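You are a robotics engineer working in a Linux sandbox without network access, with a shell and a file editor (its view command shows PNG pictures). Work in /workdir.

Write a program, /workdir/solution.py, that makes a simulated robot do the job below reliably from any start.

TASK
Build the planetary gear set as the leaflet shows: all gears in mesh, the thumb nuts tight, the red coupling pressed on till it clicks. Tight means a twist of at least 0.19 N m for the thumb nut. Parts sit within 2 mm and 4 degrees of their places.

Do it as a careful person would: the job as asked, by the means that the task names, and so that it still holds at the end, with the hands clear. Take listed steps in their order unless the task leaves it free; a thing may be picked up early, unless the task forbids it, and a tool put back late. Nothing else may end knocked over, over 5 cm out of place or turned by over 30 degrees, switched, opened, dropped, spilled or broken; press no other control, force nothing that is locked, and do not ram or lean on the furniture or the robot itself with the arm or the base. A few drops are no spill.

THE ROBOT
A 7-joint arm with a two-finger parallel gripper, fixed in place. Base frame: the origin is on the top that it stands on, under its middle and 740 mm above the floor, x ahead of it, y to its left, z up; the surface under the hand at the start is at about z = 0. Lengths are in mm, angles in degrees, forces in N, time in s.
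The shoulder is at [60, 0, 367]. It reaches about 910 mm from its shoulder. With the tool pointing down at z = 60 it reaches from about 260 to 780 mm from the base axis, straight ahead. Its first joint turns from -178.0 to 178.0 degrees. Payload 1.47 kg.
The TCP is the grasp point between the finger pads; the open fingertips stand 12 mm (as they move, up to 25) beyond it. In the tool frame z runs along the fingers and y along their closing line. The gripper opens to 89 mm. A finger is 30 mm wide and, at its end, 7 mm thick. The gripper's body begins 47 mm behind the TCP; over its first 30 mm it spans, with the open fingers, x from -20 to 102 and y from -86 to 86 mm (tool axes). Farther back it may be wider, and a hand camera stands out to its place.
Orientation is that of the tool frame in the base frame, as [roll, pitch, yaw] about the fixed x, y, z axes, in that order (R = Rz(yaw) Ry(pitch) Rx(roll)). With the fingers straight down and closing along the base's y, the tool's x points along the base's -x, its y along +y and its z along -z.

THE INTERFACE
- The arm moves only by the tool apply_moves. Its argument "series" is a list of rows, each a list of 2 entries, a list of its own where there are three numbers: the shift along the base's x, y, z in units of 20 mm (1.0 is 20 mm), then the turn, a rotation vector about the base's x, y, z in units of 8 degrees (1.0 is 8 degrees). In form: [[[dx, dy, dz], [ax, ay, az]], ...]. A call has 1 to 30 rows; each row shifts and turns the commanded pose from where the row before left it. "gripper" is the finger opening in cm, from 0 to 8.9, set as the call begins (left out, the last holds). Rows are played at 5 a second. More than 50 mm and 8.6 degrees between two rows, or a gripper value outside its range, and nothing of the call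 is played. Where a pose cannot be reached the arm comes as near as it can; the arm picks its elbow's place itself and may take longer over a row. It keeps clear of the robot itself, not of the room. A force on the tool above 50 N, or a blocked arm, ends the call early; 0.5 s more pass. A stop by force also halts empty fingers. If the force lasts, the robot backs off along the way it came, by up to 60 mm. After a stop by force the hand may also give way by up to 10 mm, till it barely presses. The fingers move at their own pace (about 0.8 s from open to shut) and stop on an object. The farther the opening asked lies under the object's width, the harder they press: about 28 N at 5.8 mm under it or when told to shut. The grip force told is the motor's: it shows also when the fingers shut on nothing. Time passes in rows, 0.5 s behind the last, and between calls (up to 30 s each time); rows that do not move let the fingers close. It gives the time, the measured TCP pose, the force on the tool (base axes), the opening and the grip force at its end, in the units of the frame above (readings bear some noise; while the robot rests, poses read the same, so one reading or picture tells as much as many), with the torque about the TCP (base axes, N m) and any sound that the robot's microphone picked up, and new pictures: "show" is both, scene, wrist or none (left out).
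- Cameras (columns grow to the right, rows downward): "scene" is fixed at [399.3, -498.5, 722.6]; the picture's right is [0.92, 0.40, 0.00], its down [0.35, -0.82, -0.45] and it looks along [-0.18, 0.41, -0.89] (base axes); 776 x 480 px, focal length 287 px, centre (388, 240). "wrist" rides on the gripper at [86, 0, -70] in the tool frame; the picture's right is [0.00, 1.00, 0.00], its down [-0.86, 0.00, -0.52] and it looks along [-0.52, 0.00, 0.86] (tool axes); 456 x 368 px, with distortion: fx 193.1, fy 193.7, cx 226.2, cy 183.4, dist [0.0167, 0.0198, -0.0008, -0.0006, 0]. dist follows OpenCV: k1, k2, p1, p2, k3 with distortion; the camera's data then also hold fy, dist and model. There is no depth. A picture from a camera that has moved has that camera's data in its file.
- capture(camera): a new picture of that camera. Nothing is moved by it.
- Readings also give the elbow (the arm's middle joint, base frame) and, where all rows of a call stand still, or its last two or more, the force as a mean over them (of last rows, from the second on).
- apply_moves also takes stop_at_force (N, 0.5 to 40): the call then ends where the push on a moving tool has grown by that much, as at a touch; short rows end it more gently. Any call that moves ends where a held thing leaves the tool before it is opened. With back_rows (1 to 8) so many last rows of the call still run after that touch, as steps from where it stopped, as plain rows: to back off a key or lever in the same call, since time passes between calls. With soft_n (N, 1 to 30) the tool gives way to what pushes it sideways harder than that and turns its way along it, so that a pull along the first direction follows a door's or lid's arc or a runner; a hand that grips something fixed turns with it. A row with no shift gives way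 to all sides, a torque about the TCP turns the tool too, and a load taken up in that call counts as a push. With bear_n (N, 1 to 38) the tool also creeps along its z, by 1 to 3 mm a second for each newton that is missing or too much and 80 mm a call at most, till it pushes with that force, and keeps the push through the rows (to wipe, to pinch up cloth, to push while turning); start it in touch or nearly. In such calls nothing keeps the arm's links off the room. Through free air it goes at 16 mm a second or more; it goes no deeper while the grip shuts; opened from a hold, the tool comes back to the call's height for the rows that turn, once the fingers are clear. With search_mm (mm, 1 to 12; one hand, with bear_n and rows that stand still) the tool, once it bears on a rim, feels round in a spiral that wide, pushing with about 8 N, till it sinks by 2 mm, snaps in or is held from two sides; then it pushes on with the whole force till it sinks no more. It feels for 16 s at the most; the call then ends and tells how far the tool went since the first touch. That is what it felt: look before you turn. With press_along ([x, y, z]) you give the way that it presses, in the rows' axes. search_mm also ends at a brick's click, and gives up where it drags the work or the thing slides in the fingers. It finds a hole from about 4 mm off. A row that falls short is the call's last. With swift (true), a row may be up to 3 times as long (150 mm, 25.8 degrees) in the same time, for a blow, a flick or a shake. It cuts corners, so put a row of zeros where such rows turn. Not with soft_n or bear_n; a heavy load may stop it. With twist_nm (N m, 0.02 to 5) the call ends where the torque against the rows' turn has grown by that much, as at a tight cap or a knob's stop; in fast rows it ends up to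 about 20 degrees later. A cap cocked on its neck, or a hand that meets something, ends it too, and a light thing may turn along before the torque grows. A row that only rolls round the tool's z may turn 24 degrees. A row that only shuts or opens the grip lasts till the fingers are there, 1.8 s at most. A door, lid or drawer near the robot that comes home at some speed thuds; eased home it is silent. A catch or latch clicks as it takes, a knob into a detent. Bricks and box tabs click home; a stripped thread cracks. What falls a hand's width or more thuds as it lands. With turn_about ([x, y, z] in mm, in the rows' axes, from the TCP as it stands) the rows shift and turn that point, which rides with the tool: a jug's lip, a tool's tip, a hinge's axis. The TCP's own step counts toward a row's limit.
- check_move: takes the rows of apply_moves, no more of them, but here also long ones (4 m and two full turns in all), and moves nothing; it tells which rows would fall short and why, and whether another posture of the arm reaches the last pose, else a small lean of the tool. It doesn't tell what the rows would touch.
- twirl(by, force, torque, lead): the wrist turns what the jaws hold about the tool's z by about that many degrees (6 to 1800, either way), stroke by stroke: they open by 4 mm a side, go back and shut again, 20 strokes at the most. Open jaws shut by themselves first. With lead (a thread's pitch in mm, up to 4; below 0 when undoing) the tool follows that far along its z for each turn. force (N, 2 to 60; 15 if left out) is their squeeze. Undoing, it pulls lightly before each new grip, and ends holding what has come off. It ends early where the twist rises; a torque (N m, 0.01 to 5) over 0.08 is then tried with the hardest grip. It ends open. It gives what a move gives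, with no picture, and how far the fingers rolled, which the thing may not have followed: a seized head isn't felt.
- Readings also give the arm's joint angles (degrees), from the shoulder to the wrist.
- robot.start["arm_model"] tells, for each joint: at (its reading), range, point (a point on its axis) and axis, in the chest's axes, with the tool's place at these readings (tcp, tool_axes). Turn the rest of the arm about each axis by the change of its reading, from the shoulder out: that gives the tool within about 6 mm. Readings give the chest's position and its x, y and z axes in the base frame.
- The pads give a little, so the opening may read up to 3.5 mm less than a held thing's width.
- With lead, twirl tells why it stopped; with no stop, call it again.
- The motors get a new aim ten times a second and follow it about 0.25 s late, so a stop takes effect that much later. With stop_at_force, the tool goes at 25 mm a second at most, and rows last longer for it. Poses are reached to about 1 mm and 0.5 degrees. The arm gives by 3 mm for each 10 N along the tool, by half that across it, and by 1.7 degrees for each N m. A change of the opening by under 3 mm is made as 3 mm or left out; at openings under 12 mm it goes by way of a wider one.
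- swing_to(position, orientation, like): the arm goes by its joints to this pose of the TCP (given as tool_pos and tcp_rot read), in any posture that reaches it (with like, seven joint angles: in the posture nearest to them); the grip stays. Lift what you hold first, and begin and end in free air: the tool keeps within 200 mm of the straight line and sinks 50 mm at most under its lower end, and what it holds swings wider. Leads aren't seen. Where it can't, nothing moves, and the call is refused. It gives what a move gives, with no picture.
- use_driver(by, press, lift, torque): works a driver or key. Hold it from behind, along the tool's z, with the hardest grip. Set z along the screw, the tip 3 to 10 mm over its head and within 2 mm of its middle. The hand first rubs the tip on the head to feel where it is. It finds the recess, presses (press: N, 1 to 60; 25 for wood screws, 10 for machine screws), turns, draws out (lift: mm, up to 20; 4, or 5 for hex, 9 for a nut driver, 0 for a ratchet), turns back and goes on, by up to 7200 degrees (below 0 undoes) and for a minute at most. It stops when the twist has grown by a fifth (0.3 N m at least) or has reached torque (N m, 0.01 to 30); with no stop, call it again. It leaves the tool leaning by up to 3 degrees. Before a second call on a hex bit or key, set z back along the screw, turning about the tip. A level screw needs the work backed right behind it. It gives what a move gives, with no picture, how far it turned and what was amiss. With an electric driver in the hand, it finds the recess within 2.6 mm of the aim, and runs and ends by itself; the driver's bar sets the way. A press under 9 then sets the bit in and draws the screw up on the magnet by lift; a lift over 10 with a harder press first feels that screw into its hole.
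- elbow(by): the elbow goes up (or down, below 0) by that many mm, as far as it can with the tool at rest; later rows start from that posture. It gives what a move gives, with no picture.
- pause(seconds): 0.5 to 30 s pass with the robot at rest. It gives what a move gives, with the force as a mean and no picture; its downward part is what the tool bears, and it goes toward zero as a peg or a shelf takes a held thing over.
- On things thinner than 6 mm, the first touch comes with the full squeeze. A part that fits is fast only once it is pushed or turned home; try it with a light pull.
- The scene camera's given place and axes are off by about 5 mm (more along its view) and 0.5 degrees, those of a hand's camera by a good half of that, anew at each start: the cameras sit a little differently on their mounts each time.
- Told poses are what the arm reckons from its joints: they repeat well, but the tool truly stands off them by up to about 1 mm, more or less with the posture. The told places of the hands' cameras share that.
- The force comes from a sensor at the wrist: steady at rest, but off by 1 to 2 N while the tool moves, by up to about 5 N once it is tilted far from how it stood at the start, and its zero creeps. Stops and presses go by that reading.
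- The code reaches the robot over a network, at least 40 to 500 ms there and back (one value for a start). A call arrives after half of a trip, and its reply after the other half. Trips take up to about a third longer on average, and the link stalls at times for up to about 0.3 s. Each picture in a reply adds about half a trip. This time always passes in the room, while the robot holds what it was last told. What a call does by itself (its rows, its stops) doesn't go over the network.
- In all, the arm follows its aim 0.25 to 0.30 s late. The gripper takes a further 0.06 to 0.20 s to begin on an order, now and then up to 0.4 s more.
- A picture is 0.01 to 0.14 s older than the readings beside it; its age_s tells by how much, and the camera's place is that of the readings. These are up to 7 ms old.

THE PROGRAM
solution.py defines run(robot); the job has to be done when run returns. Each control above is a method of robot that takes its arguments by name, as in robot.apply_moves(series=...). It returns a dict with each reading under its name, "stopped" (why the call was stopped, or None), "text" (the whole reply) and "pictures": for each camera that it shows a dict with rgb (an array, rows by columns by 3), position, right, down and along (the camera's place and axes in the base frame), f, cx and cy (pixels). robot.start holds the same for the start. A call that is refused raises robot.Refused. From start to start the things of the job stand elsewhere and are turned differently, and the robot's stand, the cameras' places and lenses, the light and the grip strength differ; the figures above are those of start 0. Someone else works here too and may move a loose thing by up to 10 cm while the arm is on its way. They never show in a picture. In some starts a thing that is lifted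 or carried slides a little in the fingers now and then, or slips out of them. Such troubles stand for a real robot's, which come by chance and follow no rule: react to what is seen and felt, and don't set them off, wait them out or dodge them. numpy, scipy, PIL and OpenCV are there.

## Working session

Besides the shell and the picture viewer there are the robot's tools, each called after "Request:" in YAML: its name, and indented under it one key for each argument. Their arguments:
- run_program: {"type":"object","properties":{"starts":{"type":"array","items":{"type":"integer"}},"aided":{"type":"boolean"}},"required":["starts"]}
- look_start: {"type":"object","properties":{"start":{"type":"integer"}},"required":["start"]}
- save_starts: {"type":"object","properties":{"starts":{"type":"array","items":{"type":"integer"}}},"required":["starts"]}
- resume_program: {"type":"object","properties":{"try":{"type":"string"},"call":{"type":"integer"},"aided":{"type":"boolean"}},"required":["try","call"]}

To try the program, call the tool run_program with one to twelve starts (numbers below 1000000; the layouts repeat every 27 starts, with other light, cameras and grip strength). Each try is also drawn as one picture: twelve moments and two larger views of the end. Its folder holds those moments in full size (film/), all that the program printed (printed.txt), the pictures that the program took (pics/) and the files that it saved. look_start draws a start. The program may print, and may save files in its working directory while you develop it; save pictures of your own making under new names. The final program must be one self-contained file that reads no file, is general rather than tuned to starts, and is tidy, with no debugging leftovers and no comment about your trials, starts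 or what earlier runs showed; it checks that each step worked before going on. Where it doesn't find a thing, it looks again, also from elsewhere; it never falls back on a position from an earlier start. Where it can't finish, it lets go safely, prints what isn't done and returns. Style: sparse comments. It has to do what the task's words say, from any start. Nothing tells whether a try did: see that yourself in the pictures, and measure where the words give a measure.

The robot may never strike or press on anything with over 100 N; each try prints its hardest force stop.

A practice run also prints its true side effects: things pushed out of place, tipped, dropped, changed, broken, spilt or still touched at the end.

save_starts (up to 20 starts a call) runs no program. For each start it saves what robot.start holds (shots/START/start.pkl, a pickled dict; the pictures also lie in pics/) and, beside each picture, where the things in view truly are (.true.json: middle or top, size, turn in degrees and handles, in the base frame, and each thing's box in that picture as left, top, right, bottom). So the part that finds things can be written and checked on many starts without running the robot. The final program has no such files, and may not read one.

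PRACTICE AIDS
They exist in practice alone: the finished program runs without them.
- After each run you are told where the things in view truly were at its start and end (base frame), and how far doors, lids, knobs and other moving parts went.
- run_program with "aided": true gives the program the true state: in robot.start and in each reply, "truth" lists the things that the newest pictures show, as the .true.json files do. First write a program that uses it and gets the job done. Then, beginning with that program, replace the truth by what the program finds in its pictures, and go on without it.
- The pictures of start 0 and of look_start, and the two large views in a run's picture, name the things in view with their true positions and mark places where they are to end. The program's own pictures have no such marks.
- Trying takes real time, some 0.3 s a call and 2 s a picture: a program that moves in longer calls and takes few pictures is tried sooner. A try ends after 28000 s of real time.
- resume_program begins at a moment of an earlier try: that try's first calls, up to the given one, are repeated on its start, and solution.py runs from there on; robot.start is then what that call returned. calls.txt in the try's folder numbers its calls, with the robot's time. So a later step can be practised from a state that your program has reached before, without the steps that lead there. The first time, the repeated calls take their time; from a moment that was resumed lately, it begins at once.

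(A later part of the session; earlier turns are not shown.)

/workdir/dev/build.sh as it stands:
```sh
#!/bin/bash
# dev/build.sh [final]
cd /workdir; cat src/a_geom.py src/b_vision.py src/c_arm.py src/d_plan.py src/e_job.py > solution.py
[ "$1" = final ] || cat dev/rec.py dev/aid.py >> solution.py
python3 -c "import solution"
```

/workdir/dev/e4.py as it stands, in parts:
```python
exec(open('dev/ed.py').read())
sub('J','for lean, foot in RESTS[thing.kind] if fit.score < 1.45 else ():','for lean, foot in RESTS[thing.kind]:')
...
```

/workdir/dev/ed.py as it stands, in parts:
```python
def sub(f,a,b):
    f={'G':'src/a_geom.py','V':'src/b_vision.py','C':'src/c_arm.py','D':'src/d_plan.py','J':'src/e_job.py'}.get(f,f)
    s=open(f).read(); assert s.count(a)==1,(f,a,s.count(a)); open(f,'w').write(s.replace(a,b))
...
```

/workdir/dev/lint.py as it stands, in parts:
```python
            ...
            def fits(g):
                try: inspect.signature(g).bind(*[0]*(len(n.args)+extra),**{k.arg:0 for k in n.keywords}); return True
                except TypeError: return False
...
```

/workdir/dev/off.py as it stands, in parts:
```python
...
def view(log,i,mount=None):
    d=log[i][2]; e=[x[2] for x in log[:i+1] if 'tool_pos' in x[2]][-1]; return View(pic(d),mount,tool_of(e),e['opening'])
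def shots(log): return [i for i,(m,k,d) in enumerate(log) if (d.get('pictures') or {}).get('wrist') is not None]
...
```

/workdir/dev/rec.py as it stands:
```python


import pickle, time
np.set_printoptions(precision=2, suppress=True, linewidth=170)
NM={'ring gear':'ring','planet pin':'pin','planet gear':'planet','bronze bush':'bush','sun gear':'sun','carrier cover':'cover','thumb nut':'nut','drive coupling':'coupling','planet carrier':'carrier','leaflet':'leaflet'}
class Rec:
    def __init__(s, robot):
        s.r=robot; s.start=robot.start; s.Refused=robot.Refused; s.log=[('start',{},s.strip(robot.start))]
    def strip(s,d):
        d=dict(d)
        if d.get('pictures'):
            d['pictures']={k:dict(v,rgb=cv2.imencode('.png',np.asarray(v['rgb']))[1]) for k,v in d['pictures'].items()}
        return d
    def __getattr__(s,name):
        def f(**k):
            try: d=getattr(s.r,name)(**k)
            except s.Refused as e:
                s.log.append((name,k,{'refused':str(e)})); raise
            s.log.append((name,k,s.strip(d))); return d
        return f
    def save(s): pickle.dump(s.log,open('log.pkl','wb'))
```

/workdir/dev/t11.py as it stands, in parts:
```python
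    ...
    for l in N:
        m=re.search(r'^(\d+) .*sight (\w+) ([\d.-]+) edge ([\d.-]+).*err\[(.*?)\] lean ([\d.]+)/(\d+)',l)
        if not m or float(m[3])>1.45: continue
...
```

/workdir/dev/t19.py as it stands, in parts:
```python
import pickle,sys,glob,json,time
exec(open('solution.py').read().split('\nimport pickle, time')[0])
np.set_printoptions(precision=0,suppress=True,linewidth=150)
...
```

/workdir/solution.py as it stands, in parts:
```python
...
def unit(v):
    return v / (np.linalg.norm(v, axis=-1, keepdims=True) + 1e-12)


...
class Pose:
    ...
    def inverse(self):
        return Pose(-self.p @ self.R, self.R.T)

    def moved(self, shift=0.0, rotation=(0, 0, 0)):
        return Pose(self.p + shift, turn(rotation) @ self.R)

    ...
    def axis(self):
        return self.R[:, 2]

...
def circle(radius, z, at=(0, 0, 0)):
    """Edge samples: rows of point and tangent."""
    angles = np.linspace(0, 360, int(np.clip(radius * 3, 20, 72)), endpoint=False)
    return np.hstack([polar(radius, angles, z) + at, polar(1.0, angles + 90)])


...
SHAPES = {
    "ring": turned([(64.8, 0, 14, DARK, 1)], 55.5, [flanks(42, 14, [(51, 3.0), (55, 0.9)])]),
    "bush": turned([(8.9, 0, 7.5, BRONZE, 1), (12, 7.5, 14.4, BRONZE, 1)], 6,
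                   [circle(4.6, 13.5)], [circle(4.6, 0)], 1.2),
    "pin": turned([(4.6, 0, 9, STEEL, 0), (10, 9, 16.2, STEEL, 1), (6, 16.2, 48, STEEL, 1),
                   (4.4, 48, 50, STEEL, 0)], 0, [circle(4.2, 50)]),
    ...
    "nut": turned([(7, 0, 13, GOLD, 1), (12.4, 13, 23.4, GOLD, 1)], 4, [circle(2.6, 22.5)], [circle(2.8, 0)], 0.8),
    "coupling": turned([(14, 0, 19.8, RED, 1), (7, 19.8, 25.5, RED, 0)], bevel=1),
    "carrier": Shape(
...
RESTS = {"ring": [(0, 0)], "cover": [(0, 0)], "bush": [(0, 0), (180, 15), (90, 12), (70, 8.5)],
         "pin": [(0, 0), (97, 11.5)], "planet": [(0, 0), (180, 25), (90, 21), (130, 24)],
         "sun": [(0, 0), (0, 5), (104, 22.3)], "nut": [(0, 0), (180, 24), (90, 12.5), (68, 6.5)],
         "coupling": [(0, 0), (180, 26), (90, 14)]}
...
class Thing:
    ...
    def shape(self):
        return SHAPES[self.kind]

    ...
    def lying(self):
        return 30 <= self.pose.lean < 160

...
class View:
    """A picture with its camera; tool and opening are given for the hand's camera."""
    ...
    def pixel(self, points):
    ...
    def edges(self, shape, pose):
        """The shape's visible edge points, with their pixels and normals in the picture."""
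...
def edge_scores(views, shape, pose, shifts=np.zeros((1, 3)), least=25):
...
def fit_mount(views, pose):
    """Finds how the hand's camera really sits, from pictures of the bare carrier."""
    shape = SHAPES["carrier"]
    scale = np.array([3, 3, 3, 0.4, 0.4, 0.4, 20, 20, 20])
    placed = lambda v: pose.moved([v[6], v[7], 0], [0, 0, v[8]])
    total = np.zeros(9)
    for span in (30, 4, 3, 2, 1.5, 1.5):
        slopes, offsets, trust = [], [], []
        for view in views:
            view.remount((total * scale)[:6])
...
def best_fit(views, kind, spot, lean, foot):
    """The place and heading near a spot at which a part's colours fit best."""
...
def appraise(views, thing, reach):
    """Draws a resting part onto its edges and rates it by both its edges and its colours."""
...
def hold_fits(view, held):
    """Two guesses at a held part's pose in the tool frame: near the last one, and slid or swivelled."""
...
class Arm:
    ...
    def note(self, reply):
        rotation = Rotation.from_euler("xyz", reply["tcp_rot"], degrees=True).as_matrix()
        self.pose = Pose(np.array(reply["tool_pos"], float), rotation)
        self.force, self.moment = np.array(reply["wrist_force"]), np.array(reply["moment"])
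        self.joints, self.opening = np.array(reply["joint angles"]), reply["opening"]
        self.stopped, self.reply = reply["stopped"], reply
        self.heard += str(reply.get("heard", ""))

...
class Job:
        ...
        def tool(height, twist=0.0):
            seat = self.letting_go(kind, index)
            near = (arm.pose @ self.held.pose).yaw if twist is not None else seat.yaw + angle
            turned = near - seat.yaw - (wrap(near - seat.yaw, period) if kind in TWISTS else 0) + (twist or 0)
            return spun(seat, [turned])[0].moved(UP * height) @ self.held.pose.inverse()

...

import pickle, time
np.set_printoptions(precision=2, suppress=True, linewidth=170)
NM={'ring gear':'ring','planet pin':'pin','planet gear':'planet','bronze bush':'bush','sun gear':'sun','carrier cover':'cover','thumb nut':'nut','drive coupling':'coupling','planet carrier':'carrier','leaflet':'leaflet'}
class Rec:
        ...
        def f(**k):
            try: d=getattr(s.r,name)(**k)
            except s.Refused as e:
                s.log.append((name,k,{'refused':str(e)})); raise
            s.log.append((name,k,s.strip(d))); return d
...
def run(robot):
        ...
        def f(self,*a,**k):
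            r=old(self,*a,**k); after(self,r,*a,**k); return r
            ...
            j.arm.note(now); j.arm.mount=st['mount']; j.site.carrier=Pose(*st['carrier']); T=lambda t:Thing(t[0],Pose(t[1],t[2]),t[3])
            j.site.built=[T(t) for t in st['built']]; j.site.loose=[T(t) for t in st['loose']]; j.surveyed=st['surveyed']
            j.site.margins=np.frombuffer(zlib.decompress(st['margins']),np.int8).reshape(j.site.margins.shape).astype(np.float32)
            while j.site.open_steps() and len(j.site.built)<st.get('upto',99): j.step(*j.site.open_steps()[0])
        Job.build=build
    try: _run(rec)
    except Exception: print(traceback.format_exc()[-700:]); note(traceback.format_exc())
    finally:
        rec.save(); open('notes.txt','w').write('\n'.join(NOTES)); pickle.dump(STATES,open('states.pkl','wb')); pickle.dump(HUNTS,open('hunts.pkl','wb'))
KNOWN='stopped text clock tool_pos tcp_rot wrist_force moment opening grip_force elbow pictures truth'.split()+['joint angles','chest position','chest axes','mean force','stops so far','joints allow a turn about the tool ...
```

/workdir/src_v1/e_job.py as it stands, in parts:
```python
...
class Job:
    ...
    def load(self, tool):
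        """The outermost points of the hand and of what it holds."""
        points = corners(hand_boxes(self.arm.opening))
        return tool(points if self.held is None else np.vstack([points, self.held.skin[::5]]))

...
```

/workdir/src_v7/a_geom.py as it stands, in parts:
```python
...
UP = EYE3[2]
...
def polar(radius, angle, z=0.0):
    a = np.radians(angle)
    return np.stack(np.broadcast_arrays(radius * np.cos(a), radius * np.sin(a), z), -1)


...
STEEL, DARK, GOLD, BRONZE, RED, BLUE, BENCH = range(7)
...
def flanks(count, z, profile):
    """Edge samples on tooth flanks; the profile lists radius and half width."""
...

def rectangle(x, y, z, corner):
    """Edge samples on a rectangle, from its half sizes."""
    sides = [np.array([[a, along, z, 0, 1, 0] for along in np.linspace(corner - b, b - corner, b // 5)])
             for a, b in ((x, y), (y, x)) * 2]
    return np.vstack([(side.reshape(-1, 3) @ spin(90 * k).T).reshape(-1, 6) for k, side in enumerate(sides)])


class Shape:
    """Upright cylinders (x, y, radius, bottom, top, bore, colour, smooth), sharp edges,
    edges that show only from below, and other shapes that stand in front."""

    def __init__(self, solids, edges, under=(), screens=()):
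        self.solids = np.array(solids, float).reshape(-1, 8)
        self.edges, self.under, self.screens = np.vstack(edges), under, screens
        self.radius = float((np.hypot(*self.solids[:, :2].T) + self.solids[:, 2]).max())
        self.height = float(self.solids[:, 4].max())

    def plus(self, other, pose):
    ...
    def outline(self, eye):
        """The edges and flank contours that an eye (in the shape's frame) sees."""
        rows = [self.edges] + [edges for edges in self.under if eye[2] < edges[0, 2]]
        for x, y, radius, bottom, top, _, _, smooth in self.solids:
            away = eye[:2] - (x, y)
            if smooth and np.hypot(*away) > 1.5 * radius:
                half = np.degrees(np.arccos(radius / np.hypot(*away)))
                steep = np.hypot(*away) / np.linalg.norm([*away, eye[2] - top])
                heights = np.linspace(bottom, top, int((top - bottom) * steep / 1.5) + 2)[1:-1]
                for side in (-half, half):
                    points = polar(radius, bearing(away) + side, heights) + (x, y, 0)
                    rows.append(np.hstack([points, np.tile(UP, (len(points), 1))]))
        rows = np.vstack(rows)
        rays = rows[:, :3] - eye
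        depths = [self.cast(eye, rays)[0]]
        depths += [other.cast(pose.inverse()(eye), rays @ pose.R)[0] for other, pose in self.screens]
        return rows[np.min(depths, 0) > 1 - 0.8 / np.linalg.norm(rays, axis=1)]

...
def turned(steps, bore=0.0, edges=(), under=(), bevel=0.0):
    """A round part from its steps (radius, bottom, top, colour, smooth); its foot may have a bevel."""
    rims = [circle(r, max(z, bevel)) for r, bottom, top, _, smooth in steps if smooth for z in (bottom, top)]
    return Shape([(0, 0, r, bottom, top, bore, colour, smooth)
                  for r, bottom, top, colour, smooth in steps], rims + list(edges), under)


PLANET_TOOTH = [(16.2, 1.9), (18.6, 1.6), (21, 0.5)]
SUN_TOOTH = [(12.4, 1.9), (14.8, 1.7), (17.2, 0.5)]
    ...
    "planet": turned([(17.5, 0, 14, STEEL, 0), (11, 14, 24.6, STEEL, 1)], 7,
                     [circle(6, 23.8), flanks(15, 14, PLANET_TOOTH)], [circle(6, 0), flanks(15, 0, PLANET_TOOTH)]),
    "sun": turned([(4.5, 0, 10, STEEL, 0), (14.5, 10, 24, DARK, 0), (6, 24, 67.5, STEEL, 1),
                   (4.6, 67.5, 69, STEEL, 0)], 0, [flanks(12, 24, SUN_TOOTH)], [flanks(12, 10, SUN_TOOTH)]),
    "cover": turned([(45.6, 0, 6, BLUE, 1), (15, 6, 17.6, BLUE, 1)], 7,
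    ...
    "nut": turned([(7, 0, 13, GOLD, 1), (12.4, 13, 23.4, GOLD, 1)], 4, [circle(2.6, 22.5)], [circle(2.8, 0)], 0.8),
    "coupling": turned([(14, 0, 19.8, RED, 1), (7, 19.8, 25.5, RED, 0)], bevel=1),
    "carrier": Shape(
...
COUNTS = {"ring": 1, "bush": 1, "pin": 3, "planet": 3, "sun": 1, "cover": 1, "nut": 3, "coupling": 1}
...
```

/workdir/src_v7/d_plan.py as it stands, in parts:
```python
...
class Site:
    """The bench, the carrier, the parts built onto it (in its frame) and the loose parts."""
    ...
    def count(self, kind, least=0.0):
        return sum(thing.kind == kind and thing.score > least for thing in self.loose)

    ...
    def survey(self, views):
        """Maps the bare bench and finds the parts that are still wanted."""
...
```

```bash
cd /workdir && cat > dev/t20.py <<'E'
import pickle,sys
exec(open('solution.py').read().split('\nimport pickle, time')[0])
np.set_printoptions(precision=2,suppress=True,linewidth=150)
l=pickle.load(open('runs/020_start64/log.pkl','rb')); S=pickle.load(open('runs/020_start64/states.pkl','rb')); mount=S[-1]['mount']
P=lambda d:Pose(np.array(d['tool_pos']),Rotation.from_euler('xyz',d['tcp_rot'],degrees=True).as_matrix())
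def V(i):
    d=l[i][2]; p=d['pictures']['wrist']; return View(dict(p,rgb=cv2.imdecode(p['rgb'],1)),mount,P(d),d['opening'])
def draw(v,fits):
    im=cv2.resize(v.rgb,None,fx=4,fy=4,interpolation=cv2.INTER_CUBIC)
    for pose,c in fits:
        for px in v.edges(SHAPES['sun'],pose)[1]: cv2.circle(im,tuple(int(x) for x in px*4+1.5),1,c,-1)
    c=v.pixel(fits[0][0]([0,0,30]))*4; x,y=int(c[0]),int(c[1]); return im[max(y-280,0):max(y-280,0)+560,x-200:x+200]
ims=[]
for s,g,h,foot in ((299,303,308,(346.5,108.68,22.3)),(351,355,360,(384.3,85.8,22.3))):
    v=V(s); t=[t for t in l[s][2]['truth'] if t['name']=='sun gear'][0]; print(t)
    th=best_fit([v],'sun',np.array(t['centre'])*(1,1,0),104,22.3); th=appraise([v],th,3); print(th.pose.p,foot,th.score)
    held=Thing('sun',P(l[g][2]).inverse()@th.pose); w=V(h); fits=hold_fits(w,held)
    print([(f.p,round((w.tool@f).lean,1),edge_scores([w],held.shape,w.tool@f)) for f in [held.pose]+fits])
    ims.append(np.hstack([draw(v,[(th.pose,(255,0,0))]),draw(w,[(w.tool@held.pose,(255,0,0))]),draw(w,[(w.tool@fits[0],(255,0,0)),(w.tool@fits[1],(0,255,0))])]))
cv2.imwrite('pics/t20.png',np.vstack(ims)[...,::-1])
E
python3 dev/t20.py
```

```text
{'name': 'sun gear', 'centre': [341.0, 141.0, 14.0], 'size': [34.0, 34.0, 69.0], 'yaw': -131.0, 'tilt': 104, 'foot_top_z': [-15.0, 42.0]}
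[346.18 108.6   22.3 ] (346.5, 108.68, 22.3) 1.1468144313656967Traceback (most recent call last):
  File "/workdir/dev/t20.py", line 17, in <module>
    held=Thing('sun',P(l[g][2]).inverse()@th.pose); w=V(h); fits=hold_fits(w,held)
                                                      ~^^^
  File "/workdir/dev/t20.py", line 7, in V
    d=l[i][2]; p=d['pictures']['wrist']; return View(dict(p,rgb=cv2.imdecode(p['rgb'],1)),mount,P(d),d['opening'])
                 ~~~~~~~~~~~~~^^^^^^^^^
KeyError: 'wrist'
```

View /workdir/pics/t20.png

```text
The path /workdir/pics/t20.png does not exist. Please provide a valid path.
```

```bash
cd /workdir && sed -i 's/(299,303,308,/(299,303,305,/; s/(351,355,360,/(351,355,357,/' dev/t20.py && python3 dev/t20.py
```

```text
{'name': 'sun gear', 'centre': [341.0, 141.0, 14.0], 'size': [34.0, 34.0, 69.0], 'yaw': -131.0, 'tilt': 104, 'foot_top_z': [-15.0, 42.0]}
[346.18 108.6   22.3 ] (346.5, 108.68, 22.3) 1.1468144313656967
[(array([35.  ,  0.81, 58.1 ]), 103.9, array([0.53])), (array([35.02,  0.85, 57.95]), 103.9, array([0.53])), (array([36.97,  0.86, 53.94]), 111.9, array([0.64]))]
{'name': 'sun gear', 'centre': [368.0, 114.0, 13.0], 'size': [34.0, 34.0, 69.0], 'yaw': -111.0, 'tilt': 103, 'foot_top_z': [-15.0, 42.0]}
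[386.37  86.86  22.3 ] (384.3, 85.8, 22.3) 1.182123429390658
[(array([27.92, -2.06, 54.19]), 104.2, array([0.42])), (array([27.6 , -2.14, 54.54]), 103.5, array([0.41])), (array([26.15, -0.64, 55.77]), 99.8, array([0.45]))]
```

View /workdir/pics/t20.png

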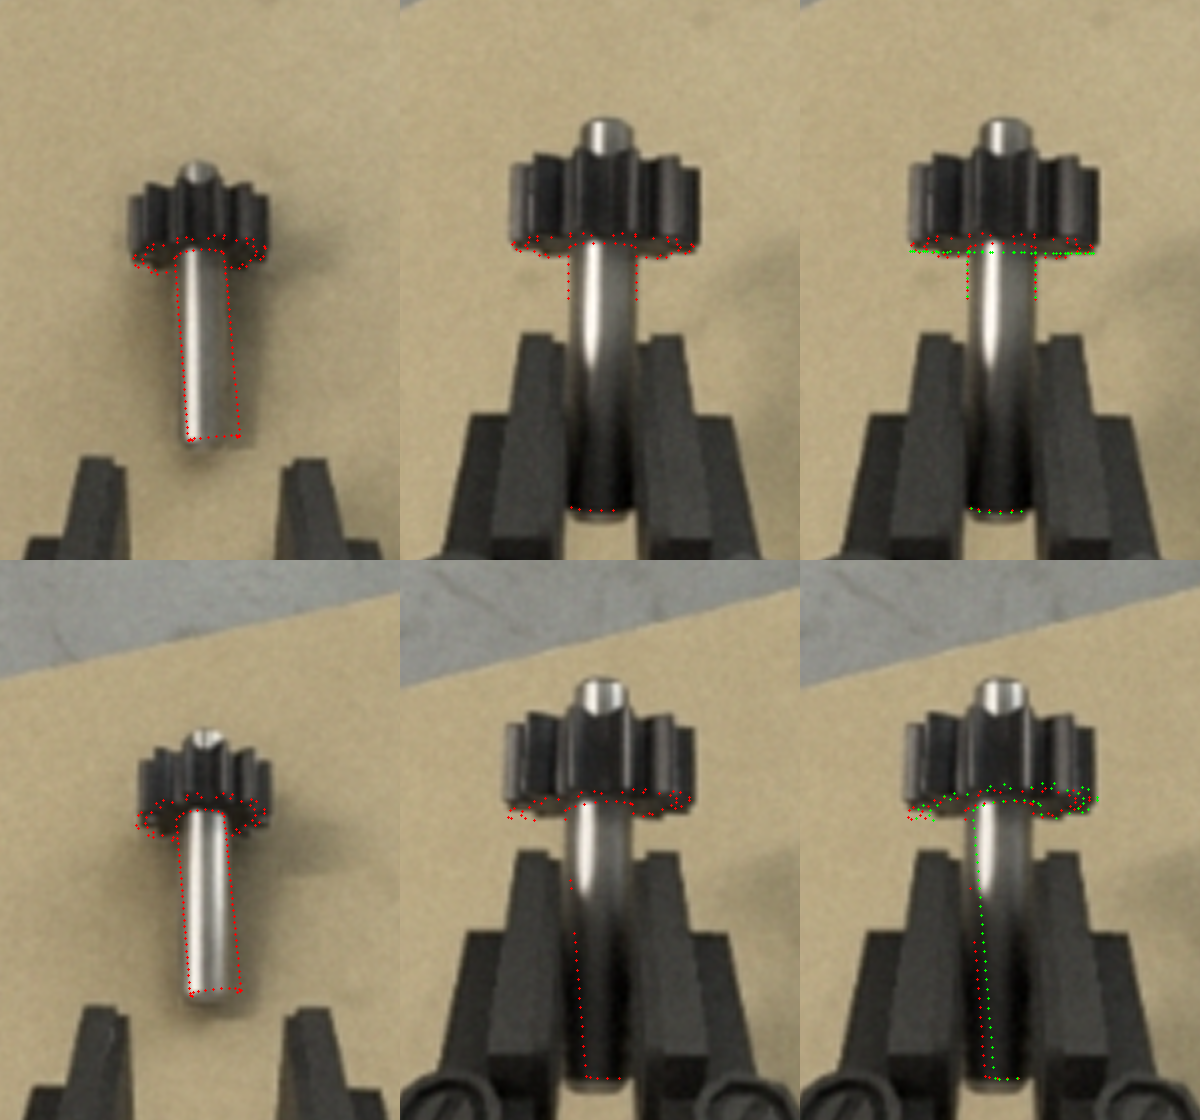

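```bash
cd /workdir && cat > dev/t21.py <<'E'
"""lying parts: sight, grasp, first look at the hold; compares with the truth's tilt"""
import pickle,sys,glob,re
exec(open('solution.py').read().split('\nimport pickle, time')[0])
np.set_printoptions(precision=1,suppress=True,linewidth=150)
NM={'planet pin':'pin','planet gear':'planet','bronze bush':'bush','sun gear':'sun','thumb nut':'nut','drive coupling':'coupling'}
P=lambda d:Pose(np.array(d['tool_pos']),Rotation.from_euler('xyz',d['tcp_rot'],degrees=True).as_matrix())
try: D=pickle.load(open('dev/lying.pkl','rb'))
except Exception:
    D=[]
    for f in sorted(glob.glob('runs/0[12][890]_start*/notes.txt')):
        N=open(f).read().split('\n'); l=None
        for a,b in zip([x for x in N if 'GRASP' in x or ' sight ' in x or 'HUNT' in x],[x for x in N if 'GRASP' in x or ' sight ' in x or 'HUNT' in x][1:]):
            m=re.search(r'lean ([\d.]+)/(\d+)',a)
            if ' sight ' in a and 'GRASP' in b and m and 30<float(m[2])<160:
                l=l or pickle.load(open(f.replace('notes.txt','log.pkl'),'rb')); mount=pickle.load(open(f.replace('notes.txt','states.pkl'),'rb'))[-1]['mount']
                s,g=int(a.split()[0]),int(b.split()[0]); H=[i for i in range(g+1,min(g+22,len(l))) if (l[i][2].get('pictures') or {}).get('wrist') and abs(l[i][2]['opening']-l[g][2]['opening'])<1.5]
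                if H: D.append((f.split('/')[1],s,a.split()[3],mount,l[s][2],l[g][2],[l[h][2] for h in H[:3]]))
    pickle.dump(D,open('dev/lying.pkl','wb'))
def V(d,mount):
    p=d['pictures']['wrist']; return View(dict(p,rgb=cv2.imdecode(p['rgb'],1)),mount,P(d),d['opening'])
tot={}
for run,s,kind,mount,ds,dg,H in D:
    if len(sys.argv)>1 and kind not in sys.argv: continue
    near=lambda d:min((t for t in d['truth'] if NM.get(t['name'])==kind),key=lambda t:np.linalg.norm(np.array(t['centre'])-P(d)([0,0,25 if d is not ds else 70])),default=None)
    v=V(ds,mount); t=near(ds); lean,foot=min(RESTS[kind],key=lambda r:abs(r[0]-t['tilt']))
    th=appraise([v],best_fit([v],kind,np.array(t['centre'])*(1,1,0),lean,foot),3)
    pose=P(dg).inverse()@th.pose; skew=np.degrees(np.arcsin(pose.axis[1]))
    if abs(pose.axis[1])<0.7: pose=pose.moved(0,np.degrees(np.cross(pose.axis,unit(pose.axis*(1,0,1))))); pose.p[1]=0
    held=Thing(kind,pose); out=[]
    for d in H:
        w=V(d,mount); t2=near(d)
        if not t2: continue
        fits=hold_fits(w,held); sc=[edge_scores([w],held.shape,w.tool@f)[0] for f in fits]; b=int(sc[1]>sc[0]+0.04)
        e0=(w.tool@held.pose).lean-t2['tilt']; e=(w.tool@fits[b]).lean-t2['tilt']; out.append(f'{e0:.0f}>{e:.0f} ({sc[0]:.2f} {sc[1]:.2f})'); tot.setdefault(kind,[]).append(abs(e))
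    print(run,s,kind,f'sight {th.score:.2f} edge {edge_scores([v],th.shape,th.pose)[0]:.2f} err',th.pose([0,0,th.shape.height/2])-t['centre'],'|',*out)
print({k:(round(np.mean(v),1),int((np.array(v)>4).sum()),len(v)) for k,v in tot.items()})
E
time python3 dev/t21.py
```

```text
018_start10 248 sun sight 1.26 edge 0.48 err [ 0.5 -0.6  1. ] | 0>1 (0.51 0.53) 0>3 (0.54 0.61) -1>8 (0.56 0.66)
018_start10 590 nut sight 1.46 edge 0.53 err [ 0.6 -1.  -0.5] | -0>0 (0.45 0.47) 0>-0 (0.48 0.50) -0>-0 (0.56 0.55)
018_start10 620 nut sight 1.49 edge 0.59 err [ 2.4 -2.1 -0.1] | -3>-3 (0.73 0.75) -3>-3 (0.67 0.67)
018_start14 176 pin sight 1.24 edge 0.45 err [ 0.1 -0.8 -0.5] | -0>-0 (0.48 0.52) -0>-19 (0.35 0.41) -0>-0 (0.47 0.48)
018_start14 304 pin sight 1.11 edge 0.43 err [ 0.8 -0.1 -0.5] | 0>-8 (0.35 0.41) 0>0 (0.38 0.36) -0>-0 (0.52 0.50)
018_start14 326 pin sight 1.16 edge 0.41 err [-0.3 -1.8 -0.5] | 0>-0 (0.24 0.54) 0>0 (0.46 0.53) -0>-0 (0.52 0.53)
018_start14 358 pin sight 1.31 edge 0.46 err [-0.7 -0.2 -0.5] | 0>0 (0.55 0.61) 0>-0 (0.55 0.56) -2>14 (0.34 0.47)
018_start14 434 pin sight 1.30 edge 0.46 err [-1.  -1.5 -0.5] | 0>0 (0.52 0.55) 0>0 (0.50 0.52) 0>1 (0.50 0.54)
018_start22 155 pin sight 0.92 edge 0.40 err [-0.2  0.8 -0.5] | 3>-20 (0.02 0.45) 2>-18 (0.01 0.42) -27>-7 (0.14 0.31)
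018_start22 174 pin sight 0.41 edge 0.41 err [-19.3   2.5  -0.5] | 0>1 (0.38 0.37) 166>174 (0.23 0.40)
019_start33 224 pin sight 0.86 edge 0.34 err [11.   0.8 -0.5] | 0>23 (0.07 0.40) 166>142 (0.01 0.27)
019_start38 320 pin sight 1.11 edge 0.47 err [ 0.8 -1.1 -0.5] | -0>-0 (0.64 0.64) -0>-0 (0.54 0.53)
019_start38 339 pin sight 0.29 edge 0.29 err [-22.3  -2.8  -0.5] | 0>9 (0.29 0.55) -0>7 (0.20 0.40)
019_start42 179 pin sight 1.13 edge 0.32 err [-0.4  4.4 -0.5] | 0>24 (0.16 0.28) 165>165 (0.29 0.41)
019_start42 2228 planet sight 0.20 edge 0.20 err [-22.2  -2.3   0. ] | -0>-1 (0.40 0.41) -1>2 (0.33 0.41)
019_start44 282 sun sight 1.22 edge 0.43 err [ 0.1  0.1 -0. ] | 0>0 (0.52 0.52) 0>-0 (0.55 0.55)
019_start44 307 sun sight 0.95 edge 0.38 err [ 1.9 -1.7  1. ] | 1>1 (0.57 0.60) 1>1 (0.57 0.58) 1>2 (0.58 0.58)
019_start44 338 sun sight 1.09 edge 0.40 err [-0.7 -0.7  1. ] | 1>2 (0.61 0.63) 2>2 (0.58 0.61)
019_start44 367 sun sight 1.21 edge 0.42 err [-0.8 -0.4  1. ] | 1>1 (0.47 0.50) 1>1 (0.44 0.47)
019_start44 390 sun sight 1.19 edge 0.40 err [-0.4 -1.1  1. ] | 1>1 (0.64 0.64) -1>3 (0.48 0.59) -1>4 (0.42 0.59)
019_start45 182 bush sight 1.19 edge 0.34 err [ 3. -2.  0.] | -0>0 (0.32 0.35) -0>0 (0.32 0.34) 107>105 (0.27 0.35)
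019_start46 282 sun sight 1.19 edge 0.40 err [-1.  -0.9 -0. ] | 0>-0 (0.48 0.49) 0>0 (0.52 0.53)
019_start46 305 sun sight 1.20 edge 0.42 err [-1.1 -1.3 -0. ] | -0>-0 (0.22 0.14) 0>16 (0.23 0.34) 0>0 (0.20 0.16)
019_start46 373 sun sight 1.21 edge 0.47 err [-1.7 -0.7 -0. ] | 1>1 (0.39 0.38) 0>1 (0.34 0.38)
019_start46 394 sun sight 1.14 edge 0.36 err [-2.2 -1.   1. ] | 1>5 (0.47 0.52) 1>5 (0.45 0.54) 1>1 (0.49 0.52)
019_start46 425 sun sight 0.51 edge 0.16 err [22.6 14.5  1. ] | 120>128 (0.16 0.29) 150>126 (0.17 0.27)
019_start48 256 sun sight 1.38 edge 0.48 err [-0.8  1.   1. ] | 1>0 (0.58 0.58)
019_start53 733 nut sight 0.13 edge 0.13 err [-25.6   1.4   0.5] | 1>-19 (0.30 0.58) 1>-19 (0.31 0.58) -1>-1 (0.43 0.45)
020_start61 158 pin sight 1.06 edge 0.44 err [ 0.7  1.7 -0.5] | 0>-0 (0.55 0.52) 0>0 (0.57 0.58)
020_start61 181 pin sight 0.89 edge 0.29 err [ 1.5 -0.7 -0.5] | 1>2 (0.31 0.32) 165>164 (0.42 0.46)
020_start61 343 sun sight 1.07 edge 0.39 err [-0.1  0.3 -0. ] | 1>13 (0.45 0.53) -2>-1 (0.40 0.43) -2>14 (0.36 0.42)
020_start64 263 sun sight 1.11 edge 0.38 err [0.3 0.9 1. ] | 0>9 (0.49 0.56) 0>9 (0.48 0.53) 1>9 (0.50 0.56)
020_start64 299 sun sight 1.15 edge 0.41 err [-1.2  0.5 -0. ] | 1>9 (0.53 0.63) 1>9 (0.53 0.65) 1>9 (0.51 0.61)
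020_start64 324 sun sight 1.24 edge 0.44 err [-0.8  0.2 -0. ] | 0>9 (0.51 0.60) 0>8 (0.49 0.60) 1>9 (0.52 0.58)
020_start64 351 sun sight 1.18 edge 0.43 err [0.2 1.  1. ] | 0>9 (0.42 0.58) 0>9 (0.43 0.59) 0>9 (0.30 0.48)
020_start64 382 sun sight 1.25 edge 0.44 err [-0.6 -1.1 -0. ] | 1>8 (0.49 0.54) 1>0 (0.49 0.51) 1>-0 (0.46 0.46)
020_start64 416 sun sight 1.16 edge 0.43 err [-0.   1.1  1. ] | 1>9 (0.43 0.59) 1>9 (0.43 0.55) 1>9 (0.43 0.56)
020_start64 478 sun sight 1.29 edge 0.42 err [ 0.   0.4 -0. ] | 1>10 (0.36 0.51) 1>9 (0.36 0.50)
020_start64 534 sun sight 1.24 edge 0.41 err [-1.1  0.6  1. ] | 1>10 (0.36 0.50) 1>9 (0.39 0.50)
020_start64 626 sun sight 1.31 edge 0.49 err [-0.2  0.8 -0. ] | 2>10 (0.54 0.60) -2>6 (0.44 0.54) -2>6 (0.50 0.62)
020_start64 680 sun sight 1.20 edge 0.45 err [-2.4  0.4 -0. ] | -0>0 (0.44 0.44) 1>1 (0.32 0.31)
020_start64 702 sun sight 0.95 edge 0.40 err [-3.8  0.8  1. ] | 1>9 (0.33 0.44) 1>9 (0.36 0.46) 1>9 (0.37 0.53)
020_start64 733 sun sight 0.95 edge 0.40 err [-4.  -2.3 -0. ] | 0>16 (0.21 0.45) 0>16 (0.02 0.21) -1>14 (0.08 0.48)
020_start76 142 pin sight 1.26 edge 0.56 err [-0.3  0.3 -0.5] | 0>-1 (0.61 0.61) -0>-1 (0.50 0.43)
020_start76 164 pin sight 0.47 edge 0.47 err [-17.4   0.9  -0.5] | 0>1 (0.41 0.36) 165>169 (0.26 0.39) 165>173 (0.30 0.53)
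020_start76 551 nut sight 1.43 edge 0.52 err [-1.3 -0.5  0.5] | 0>0 (0.57 0.61) 0>1 (0.60 0.65)
{'sun': (np.float64(9.7), 37, 64), 'nut': (np.float64(4.6), 2, 10), 'pin': (np.float64(30.9), 16, 37), 'planet': (np.float64(1.4), 0, 2), 'bush': (np.float64(34.9), 1, 3)}
real	0m11.086s
user	0m10.043s
sys	0m0.713s
```

```bash
cd /workdir && cat dev/ed.py | head -20; python3 - <<'E'
exec(open('dev/ed.py').read())
sub('G','''def rectangle(x, y, z, corner):''','''def ridges(count, radius, *heights):
    """Edge samples along the tips of teeth."""
    points = np.vstack([polar(radius, np.arange(count) * 360 / count, z) for z in heights])
    return np.hstack([points, np.tile(UP, (len(points), 1))])


def rectangle(x, y, z, corner):''')
sub('G','''    edges that show only from below, and other shapes that stand in front."""''','''    edges that show only from the side or below, and other shapes that stand in front."""''')
sub('G','''rows = [self.edges] + [edges for edges in self.under if eye[2] < edges[0, 2]]''','''rows = [self.edges] + [edges for edges in self.under if eye[2] < edges[0, 2] + 0.45 * np.hypot(*eye[:2])]''')
sub('G','''    return Shape([(0, 0, r, bottom, top, bore, colour, smooth)''','''    return Shape([(0, 0, r, max(bottom, bevel / 2), top, bore, colour, smooth)''')
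sub('G','''[circle(6, 23.8), flanks(15, 14, PLANET_TOOTH)], [circle(6, 0), flanks(15, 0, PLANET_TOOTH)]),''','''[circle(6, 23.8), flanks(15, 14, PLANET_TOOTH)],
                     [circle(6, 0), flanks(15, 0, PLANET_TOOTH), ridges(15, 21, 3, 7, 11)]),''')
sub('G','''    "sun": turned([(4.5, 0, 10, STEEL, 0), (14.5, 10, 24, DARK, 0), (6, 24, 67.5, STEEL, 1),
                   (4.6, 67.5, 69, STEEL, 0)], 0, [flanks(12, 24, SUN_TOOTH)], [flanks(12, 10, SUN_TOOTH)]),''','''    "sun": turned([(4.5, 0, 10, STEEL, 1), (14.5, 10, 24, DARK, 0), (6, 24, 67.5, STEEL, 1),
                   (4.6, 67.5, 69, STEEL, 0)], 0, [flanks(12, 24, SUN_TOOTH)],
                  [flanks(12, 10, SUN_TOOTH), ridges(12, 17.3, 13, 17, 21)], 0.8),''')
sub('G','''(7, 19.8, 25.5, RED, 0)], bevel=1),''','''(7, 19.8, 25.5, RED, 0)], 0, [], [circle(6, 0)], 1),''')
E
dev/build.sh; python3 dev/t21.py sun planet
```

```text
def sub(f,a,b):
    f={'G':'src/a_geom.py','V':'src/b_vision.py','C':'src/c_arm.py','D':'src/d_plan.py','J':'src/e_job.py'}.get(f,f)
    s=open(f).read(); assert s.count(a)==1,(f,a,s.count(a)); open(f,'w').write(s.replace(a,b))
def between(f,a,b,new):
    """replace from the start of a up to (not including) b"""
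    f={'G':'src/a_geom.py','V':'src/b_vision.py','C':'src/c_arm.py','D':'src/d_plan.py','J':'src/e_job.py'}.get(f,f)
    s=open(f).read(); assert s.count(a)==1,(f,a,s.count(a)); i=s.index(a); j=s.index(b,i+1) if b else len(s); open(f,'w').write(s[:i]+new+s[j:])
018_start10 248 sun sight 1.24 edge 0.45 err [ 0.8 -0.2  1. ] | 1>1 (0.54 0.55) -0>0 (0.54 0.54) -1>-0 (0.53 0.55)
019_start42 2228 planet sight 0.20 edge 0.20 err [-22.2  -2.3   0. ] | -0>-1 (0.40 0.41) -1>2 (0.33 0.41)
019_start44 282 sun sight 1.22 edge 0.44 err [ 0.1  0.2 -0. ] | 0>-0 (0.49 0.49) 0>-0 (0.52 0.52)
019_start44 307 sun sight 1.24 edge 0.39 err [-1.   0.2  1. ] | 1>1 (0.53 0.53) 1>0 (0.54 0.54) 1>1 (0.55 0.54)
019_start44 338 sun sight 1.23 edge 0.42 err [-1.7 -0.7  1. ] | -0>1 (0.45 0.55) 1>2 (0.53 0.52)
019_start44 367 sun sight 1.28 edge 0.44 err [-1.1 -0.2  1. ] | 1>1 (0.49 0.50) 1>1 (0.44 0.46)
019_start44 390 sun sight 1.24 edge 0.42 err [-0.8 -0.1  1. ] | 1>1 (0.58 0.62) -1>-0 (0.47 0.51) -1>3 (0.42 0.54)
019_start46 282 sun sight 1.23 edge 0.44 err [-1.  -0.9 -0. ] | 0>0 (0.47 0.47) 0>1 (0.53 0.54)
019_start46 305 sun sight 1.22 edge 0.43 err [-1.2 -1.3 -0. ] | -0>0 (0.44 0.40) 0>0 (0.44 0.45) 0>1 (0.39 0.45)
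019_start46 373 sun sight 1.23 edge 0.45 err [-2.  -1.4 -0. ] | 1>2 (0.48 0.53) 0>1 (0.38 0.50)
019_start46 394 sun sight 1.18 edge 0.38 err [-2.1 -1.2  1. ] | 1>2 (0.47 0.49) 1>2 (0.46 0.48) 1>2 (0.48 0.49)
019_start46 425 sun sight 0.87 edge 0.30 err [24.4 13.9  1. ] | 119>129 (0.19 0.33) 151>127 (0.21 0.33)
019_start48 256 sun sight 1.33 edge 0.44 err [-0.9  1.1  1. ] | 1>0 (0.50 0.52)
020_start61 343 sun sight 1.05 edge 0.36 err [-0.2  0.5 -0. ] | 1>13 (0.39 0.43) -2>-1 (0.42 0.44) -2>-2 (0.42 0.40)
020_start64 263 sun sight 1.24 edge 0.44 err [-1.2 -1.1  1. ] | 0>-0 (0.54 0.53) 0>0 (0.51 0.51) 1>-0 (0.50 0.51)
020_start64 299 sun sight 1.20 edge 0.45 err [-1.4  0.6 -0. ] | 1>1 (0.53 0.53) 1>0 (0.52 0.54) 1>1 (0.53 0.53)
020_start64 324 sun sight 1.27 edge 0.46 err [-1.   0.1 -0. ] | 0>1 (0.53 0.54) 0>0 (0.53 0.53) 1>-0 (0.50 0.51)
020_start64 351 sun sight 1.27 edge 0.46 err [0.7 1.4 1. ] | 0>-0 (0.46 0.49) 0>-0 (0.49 0.48) 0>1 (0.42 0.42)
020_start64 382 sun sight 1.28 edge 0.45 err [-0.6 -1.2 -0. ] | 1>-0 (0.54 0.53) 1>-0 (0.53 0.53) 1>-0 (0.48 0.49)
020_start64 416 sun sight 1.19 edge 0.43 err [-0.5  1.1  1. ] | 1>2 (0.46 0.50) 1>2 (0.47 0.49) 1>8 (0.40 0.47)
020_start64 478 sun sight 1.32 edge 0.45 err [-0.   0.2 -0. ] | 1>1 (0.50 0.46) 1>1 (0.49 0.46)
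020_start64 534 sun sight 1.28 edge 0.43 err [-0.8  0.6  1. ] | 1>1 (0.45 0.48) 1>1 (0.47 0.48)
020_start64 626 sun sight 1.33 edge 0.47 err [-0.1  0.9 -0. ] | 2>2 (0.53 0.54) -2>-1 (0.49 0.52) -2>3 (0.48 0.55)
020_start64 680 sun sight 1.24 edge 0.45 err [-2.5  0.5 -0. ] | -0>0 (0.43 0.44) 1>12 (0.32 0.42)
020_start64 702 sun sight 1.26 edge 0.41 err [-0.7 -0.5  1. ] | 1>0 (0.43 0.47) 1>0 (0.44 0.50) 1>0 (0.48 0.48)
020_start64 733 sun sight 1.29 edge 0.43 err [-0.2 -0.5 -0. ] | 0>-0 (0.54 0.53) 0>-0 (0.53 0.52) -1>-0 (0.48 0.52)
{'sun': (np.float64(5.2), 5, 64), 'planet': (np.float64(1.4), 0, 2)}
```

```bash
cd /workdir && ls dev; cat dev/t13.py; cat dev/h0.txt | tail -5; cat dev/leaf1.py | head -30
```

```text
P10.pkl
a.png
aid.py
b.png
base.py
brief.py
build.sh
cam.py
drop.py
drops.pkl
dump.py
e1.py
e2.py
e3.py
e4.py
ed.py
h0.txt
he_007_start0.pkl
he_008_start10.pkl
head.py
inject.py
kin0.py
leaf0.py
leaf1.py
leaf2.py
leaf3.py
lint.py
lying.pkl
m0.png
m1.txt
m12.png
m18.png
m2.txt
m24.png
m6.png
meas.py
mesh.py
mock.py
mock2.py
mont.py
moved.py
moves.py
off.py
p0.png
p16.png
p24.png
p8.png
phys.py
plan.py
rec.py
replay.py
rests.py
ringh.py
ringt.py
sect.py
slips.py
slips2.py
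surv.py
sv.py
t1.py
t10.py
t11.py
t12.py
t13.py
t14.py
t15.py
t16.py
t17.py
t18.py
t19.py
t2.py
t20.py
t21.py
t3.py
t4.py
t5.py
t6.py
t7.py
t8.py
t9.py
"""replays recorded hunts: t13.py run-glob"""
exec(open('dev/off.py').read())
import glob
from multiprocessing import Pool
def cases(pattern):
    for f in sorted(glob.glob(f'runs/{pattern}/hunts.pkl')):
        log=pickle.load(open(f.replace('hunts','log'),'rb')); seen=[]
        for h in pickle.load(open(f,'rb')):
            idx=[i for i in shots(log) if i<=h['call']][-h['n']:]
            T=[t for i in idx for t in log[i][2].get('truth') or [] if NM.get(t['name'])==h['kind']]
            known=[Thing(k,Pose(p,R)) for k,p,R in h['known']]
            T=[t for t in T if level_gap(t['centre'],h['spot'])<110 and not any(k.kind==h['kind'] and level_gap(k.middle,t['centre'])<6 for k in known)]
            key=(h['kind'],tuple((h['spot']/15).round()),T and tuple((np.array(T[0]['centre'])/4).round()))
            if key in seen: continue
            seen.append(key); yield f.split('/')[1],h,idx,T,known
def one(c):
    name,h,idx,T,known=c; log=pickle.load(open(f'runs/{name}/log.pkl','rb'))
    V=[view(log,i,h['mount']) for i in idx]; t0=time.time(); H=Hunt(V,h['kind'],h['spot'],known); r=H.best(); c=r.pose(H.middle)
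    if T: t=min(T,key=lambda t:np.linalg.norm(c-t['centre'])); e=np.linalg.norm(c-t['centre']); ok=e<6 and abs(r.pose.lean-t['tilt'])<12
    verdict=('FALSE' if r.score>STRAY else 'none') if not T else 'ok' if ok and r.score>STRAY else 'WEAK' if ok else 'WRONG' if r.score>STRAY else 'MISS'
    return f"{name} {h['call']} {h['kind']} {verdict} {r.score:.2f} at {c.round()} lean {r.pose.lean:.0f}"+(f" truth {np.round(t['centre'])} {t['tilt']}" if T and verdict!='ok' else '')+f" {time.time()-t0:.0f}s"
if __name__=='__main__':
    cv2.setNumThreads(1)
    with Pool(2) as p:
        for s in p.imap(one,[c for a in sys.argv[1:] for c in cases(a)]): print(s,flush=True)
016_start9 165 pin ok 0.60 at [ 345. -403.   61.] lean 0 10s
016_start9 233 planet MISS 0.34 at [ 289. -460.   35.] lean 67 truth [ 283. -473.   47.] 80 11s
016_start9 305 planet ok 0.56 at [ 293. -434.   43.] lean 50 10s
016_start9 362 planet ok 0.57 at [ 294. -434.   44.] lean 51 10s
016_start9 399 planet ok 0.54 at [ 294. -434.   43.] lean 50 9s
exec(open('dev/surv.py').read().split("if __name__")[0])
sys.path.insert(0,'dev'); from mont import mont
def allsurveys(args):
  for a in args:
    run,_,ks=a.partition(':')
    if run.startswith('009'):
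        th,pics,out=pickle.load(open(f'runs/{run}/survey.pkl','rb'))
        V=[View(p,None,Pose(np.array(pos),Rotation.from_euler('xyz',r,degrees=True).as_matrix()),88.8) for n,p,pos,r,q in out]
        c=[t for t in th if t['name']=='planet carrier'][0]
        _,mount,pose=fit_mount(V[7:],Pose(np.array([*c['centre'][:2],0.]),spin(c['yaw'])))
        for v in V: v.remount(mount)
        yield run,Site(pose),V[:7],th; continue
    for k,(end,s,V,th) in enumerate(surveys(run)):
        if str(k) in (ks or '0').split(','): yield run,Site(Pose(*s['carrier'])),V,th
if __name__=='__main__':
  ims=[]
  for run,site,V,th in allsurveys(sys.argv[1:]):
    site.survey(V,{},[]); t0=time.time()
    along=np.linspace(-200,200,11)
    pose,sc=site.footprint(grid(along,[6,30],[0]),grid(along,[-6],[0]),grid([-216,216],[10,30,50],[0]))
    L=[t for t in th if t['name']=='leaflet']
    print(run,f'{sc:.2f} {time.time()-t0:.1f}s',(pose([0,96.5,0])-L[0]['centre'])[:2] if L else None,wrap(pose.yaw-L[0]['yaw']) if L else None)
    az=bearing(site.carrier.p); pts=grid(np.arange(50,950,2.),np.arange(-450,450,2.),[0])@spin(az).T
    im=cv2.cvtColor(np.uint8(np.clip(site.margin(pts).reshape(450,450)*12+128,0,255)),cv2.COLOR_GRAY2BGR)
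    for p in pose(grid(np.linspace(-210,210,40),[0],[0]))@spin(az): cv2.circle(im,(int((p[1]+450)/2),int((p[0]-50)/2)),1,(0,0,255),-1)
    ims.append(im)
  mont(ims,'dev/a.png',4,0.85)
```

```bash
cd /workdir && cat dev/off.py; cat > dev/t22.py <<'E'
"""first survey of each run against the truth: t22.py glob"""
exec(open('dev/off.py').read())
import glob
from multiprocessing import Pool
def one(f):
    log=pickle.load(open(f,'rb')); N=open(f.replace('log.pkl','notes.txt')).read().split('\n'); S=pickle.load(open(f.replace('log','states'),'rb'))
    ends=[int(x.split()[0]) for x in N if ' survey ' in x]
    if not ends: return f,[],[]
    idx=[i for i in shots(log) if S[0]['call']<i<=ends[0]][:8]; site=Site(Pose(*S[0]['carrier']))
    site.survey([view(log,i,S[0]['mount']) for i in idx]); T={}
    for i in idx:
        for t in log[i][2]['truth']:
            if NM.get(t['name']) in COUNTS: T[(t['name'],tuple((np.array(t['centre'])/6).round()))]=t
    bad,good=[],[]
    for th in site.loose:
        c=th.pose([0,0,th.shape.height/2]); t=min((t for t in T.values() if NM[t['name']]==th.kind),key=lambda t:np.linalg.norm(c-t['centre']))
        if np.linalg.norm(c-t['centre'])>6 or abs(th.pose.lean-t['tilt'])>15: bad.append(f"WRONG {th.kind} {th.score:.2f} {c.round()} {th.pose.lean:.0f} truth {t['centre']} {t['tilt']}")
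        else: good.append((th.kind,th.score))
    if len(site.loose)<14: bad.append('missing '+str([k for k in COUNTS if site.count(k)<COUNTS[k]]))
    return f,bad,good
if __name__=='__main__':
    cv2.setNumThreads(1); G={}
    with Pool(2) as p:
        for f,bad,good in p.imap(one,[f for a in sys.argv[1:] for f in sorted(glob.glob(f'runs/{a}/log.pkl'))]):
            if bad: print(f,*bad,flush=True)
            for k,s in good: G.setdefault(k,[]).append(s)
    for k,v in G.items(): print(k,len(v),np.round(np.median(v),2),np.round(sorted(v)[:5],2))
E
time python3 dev/t22.py '018*' '020*'
```

```text
"""helpers to look at recorded runs offline"""
import sys,json,pickle,time
exec(''.join(open(f'src/{n}.py').read() for n in 'a_geom b_vision c_arm d_plan e_job'.split()))
exec(open('dev/rec.py').read())
class Dummy:
    class Refused(Exception): pass
def tool_of(d): return Pose(np.array(d['tool_pos'],float),Rotation.from_euler('xyz',d['tcp_rot'],degrees=True).as_matrix())
def pic(d,cam='wrist'): p=d['pictures'][cam]; return dict(p,rgb=cv2.imdecode(p['rgb'],1))
def view(log,i,mount=None):
    d=log[i][2]; e=[x[2] for x in log[:i+1] if 'tool_pos' in x[2]][-1]; return View(pic(d),mount,tool_of(e),e['opening'])
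def shots(log): return [i for i,(m,k,d) in enumerate(log) if (d.get('pictures') or {}).get('wrist') is not None]
def job(n=18):
    r=Dummy(); r.start=pickle.load(open(f'shots/{n}/start.pkl','rb')); return Job(r)
def draw(v,items,scale=3,box=None):
    im=cv2.resize(v.rgb[:,:,::-1].copy(),None,fx=scale,fy=scale,interpolation=cv2.INTER_CUBIC)
    for (shape,pose),c in zip(items,[(0,255,0),(0,0,255),(255,0,255),(255,255,0)]*9):
        for p in v.edges(shape,pose)[1]: cv2.circle(im,tuple(((p+.5)*scale).astype(int)),1,c,-1)
    if box is not None:
        c=(v.pixel(box[0])*scale).astype(int); h=box[1]*scale
        im=cv2.copyMakeBorder(im,h,h,h,h,0)[c[1]:c[1]+2*h,c[0]:c[0]+2*h]
    return im
nut 69 1.53 [1.2  1.33 1.34 1.35 1.37]
planet 69 1.5 [1.2  1.22 1.26 1.27 1.27]
cover 23 1.57 [1.43 1.48 1.48 1.49 1.51]
bush 23 1.5 [1.15 1.35 1.39 1.42 1.45]
coupling 23 1.48 [1.29 1.4  1.4  1.41 1.44]
ring 23 1.48 [1.21 1.25 1.34 1.38 1.4 ]
pin 69 1.15 [0.82 0.91 0.92 0.97 1.01]
sun 23 1.22 [1.07 1.12 1.12 1.13 1.18]
real	5m2.438s
user	9m43.400s
sys	0m1.952s
```

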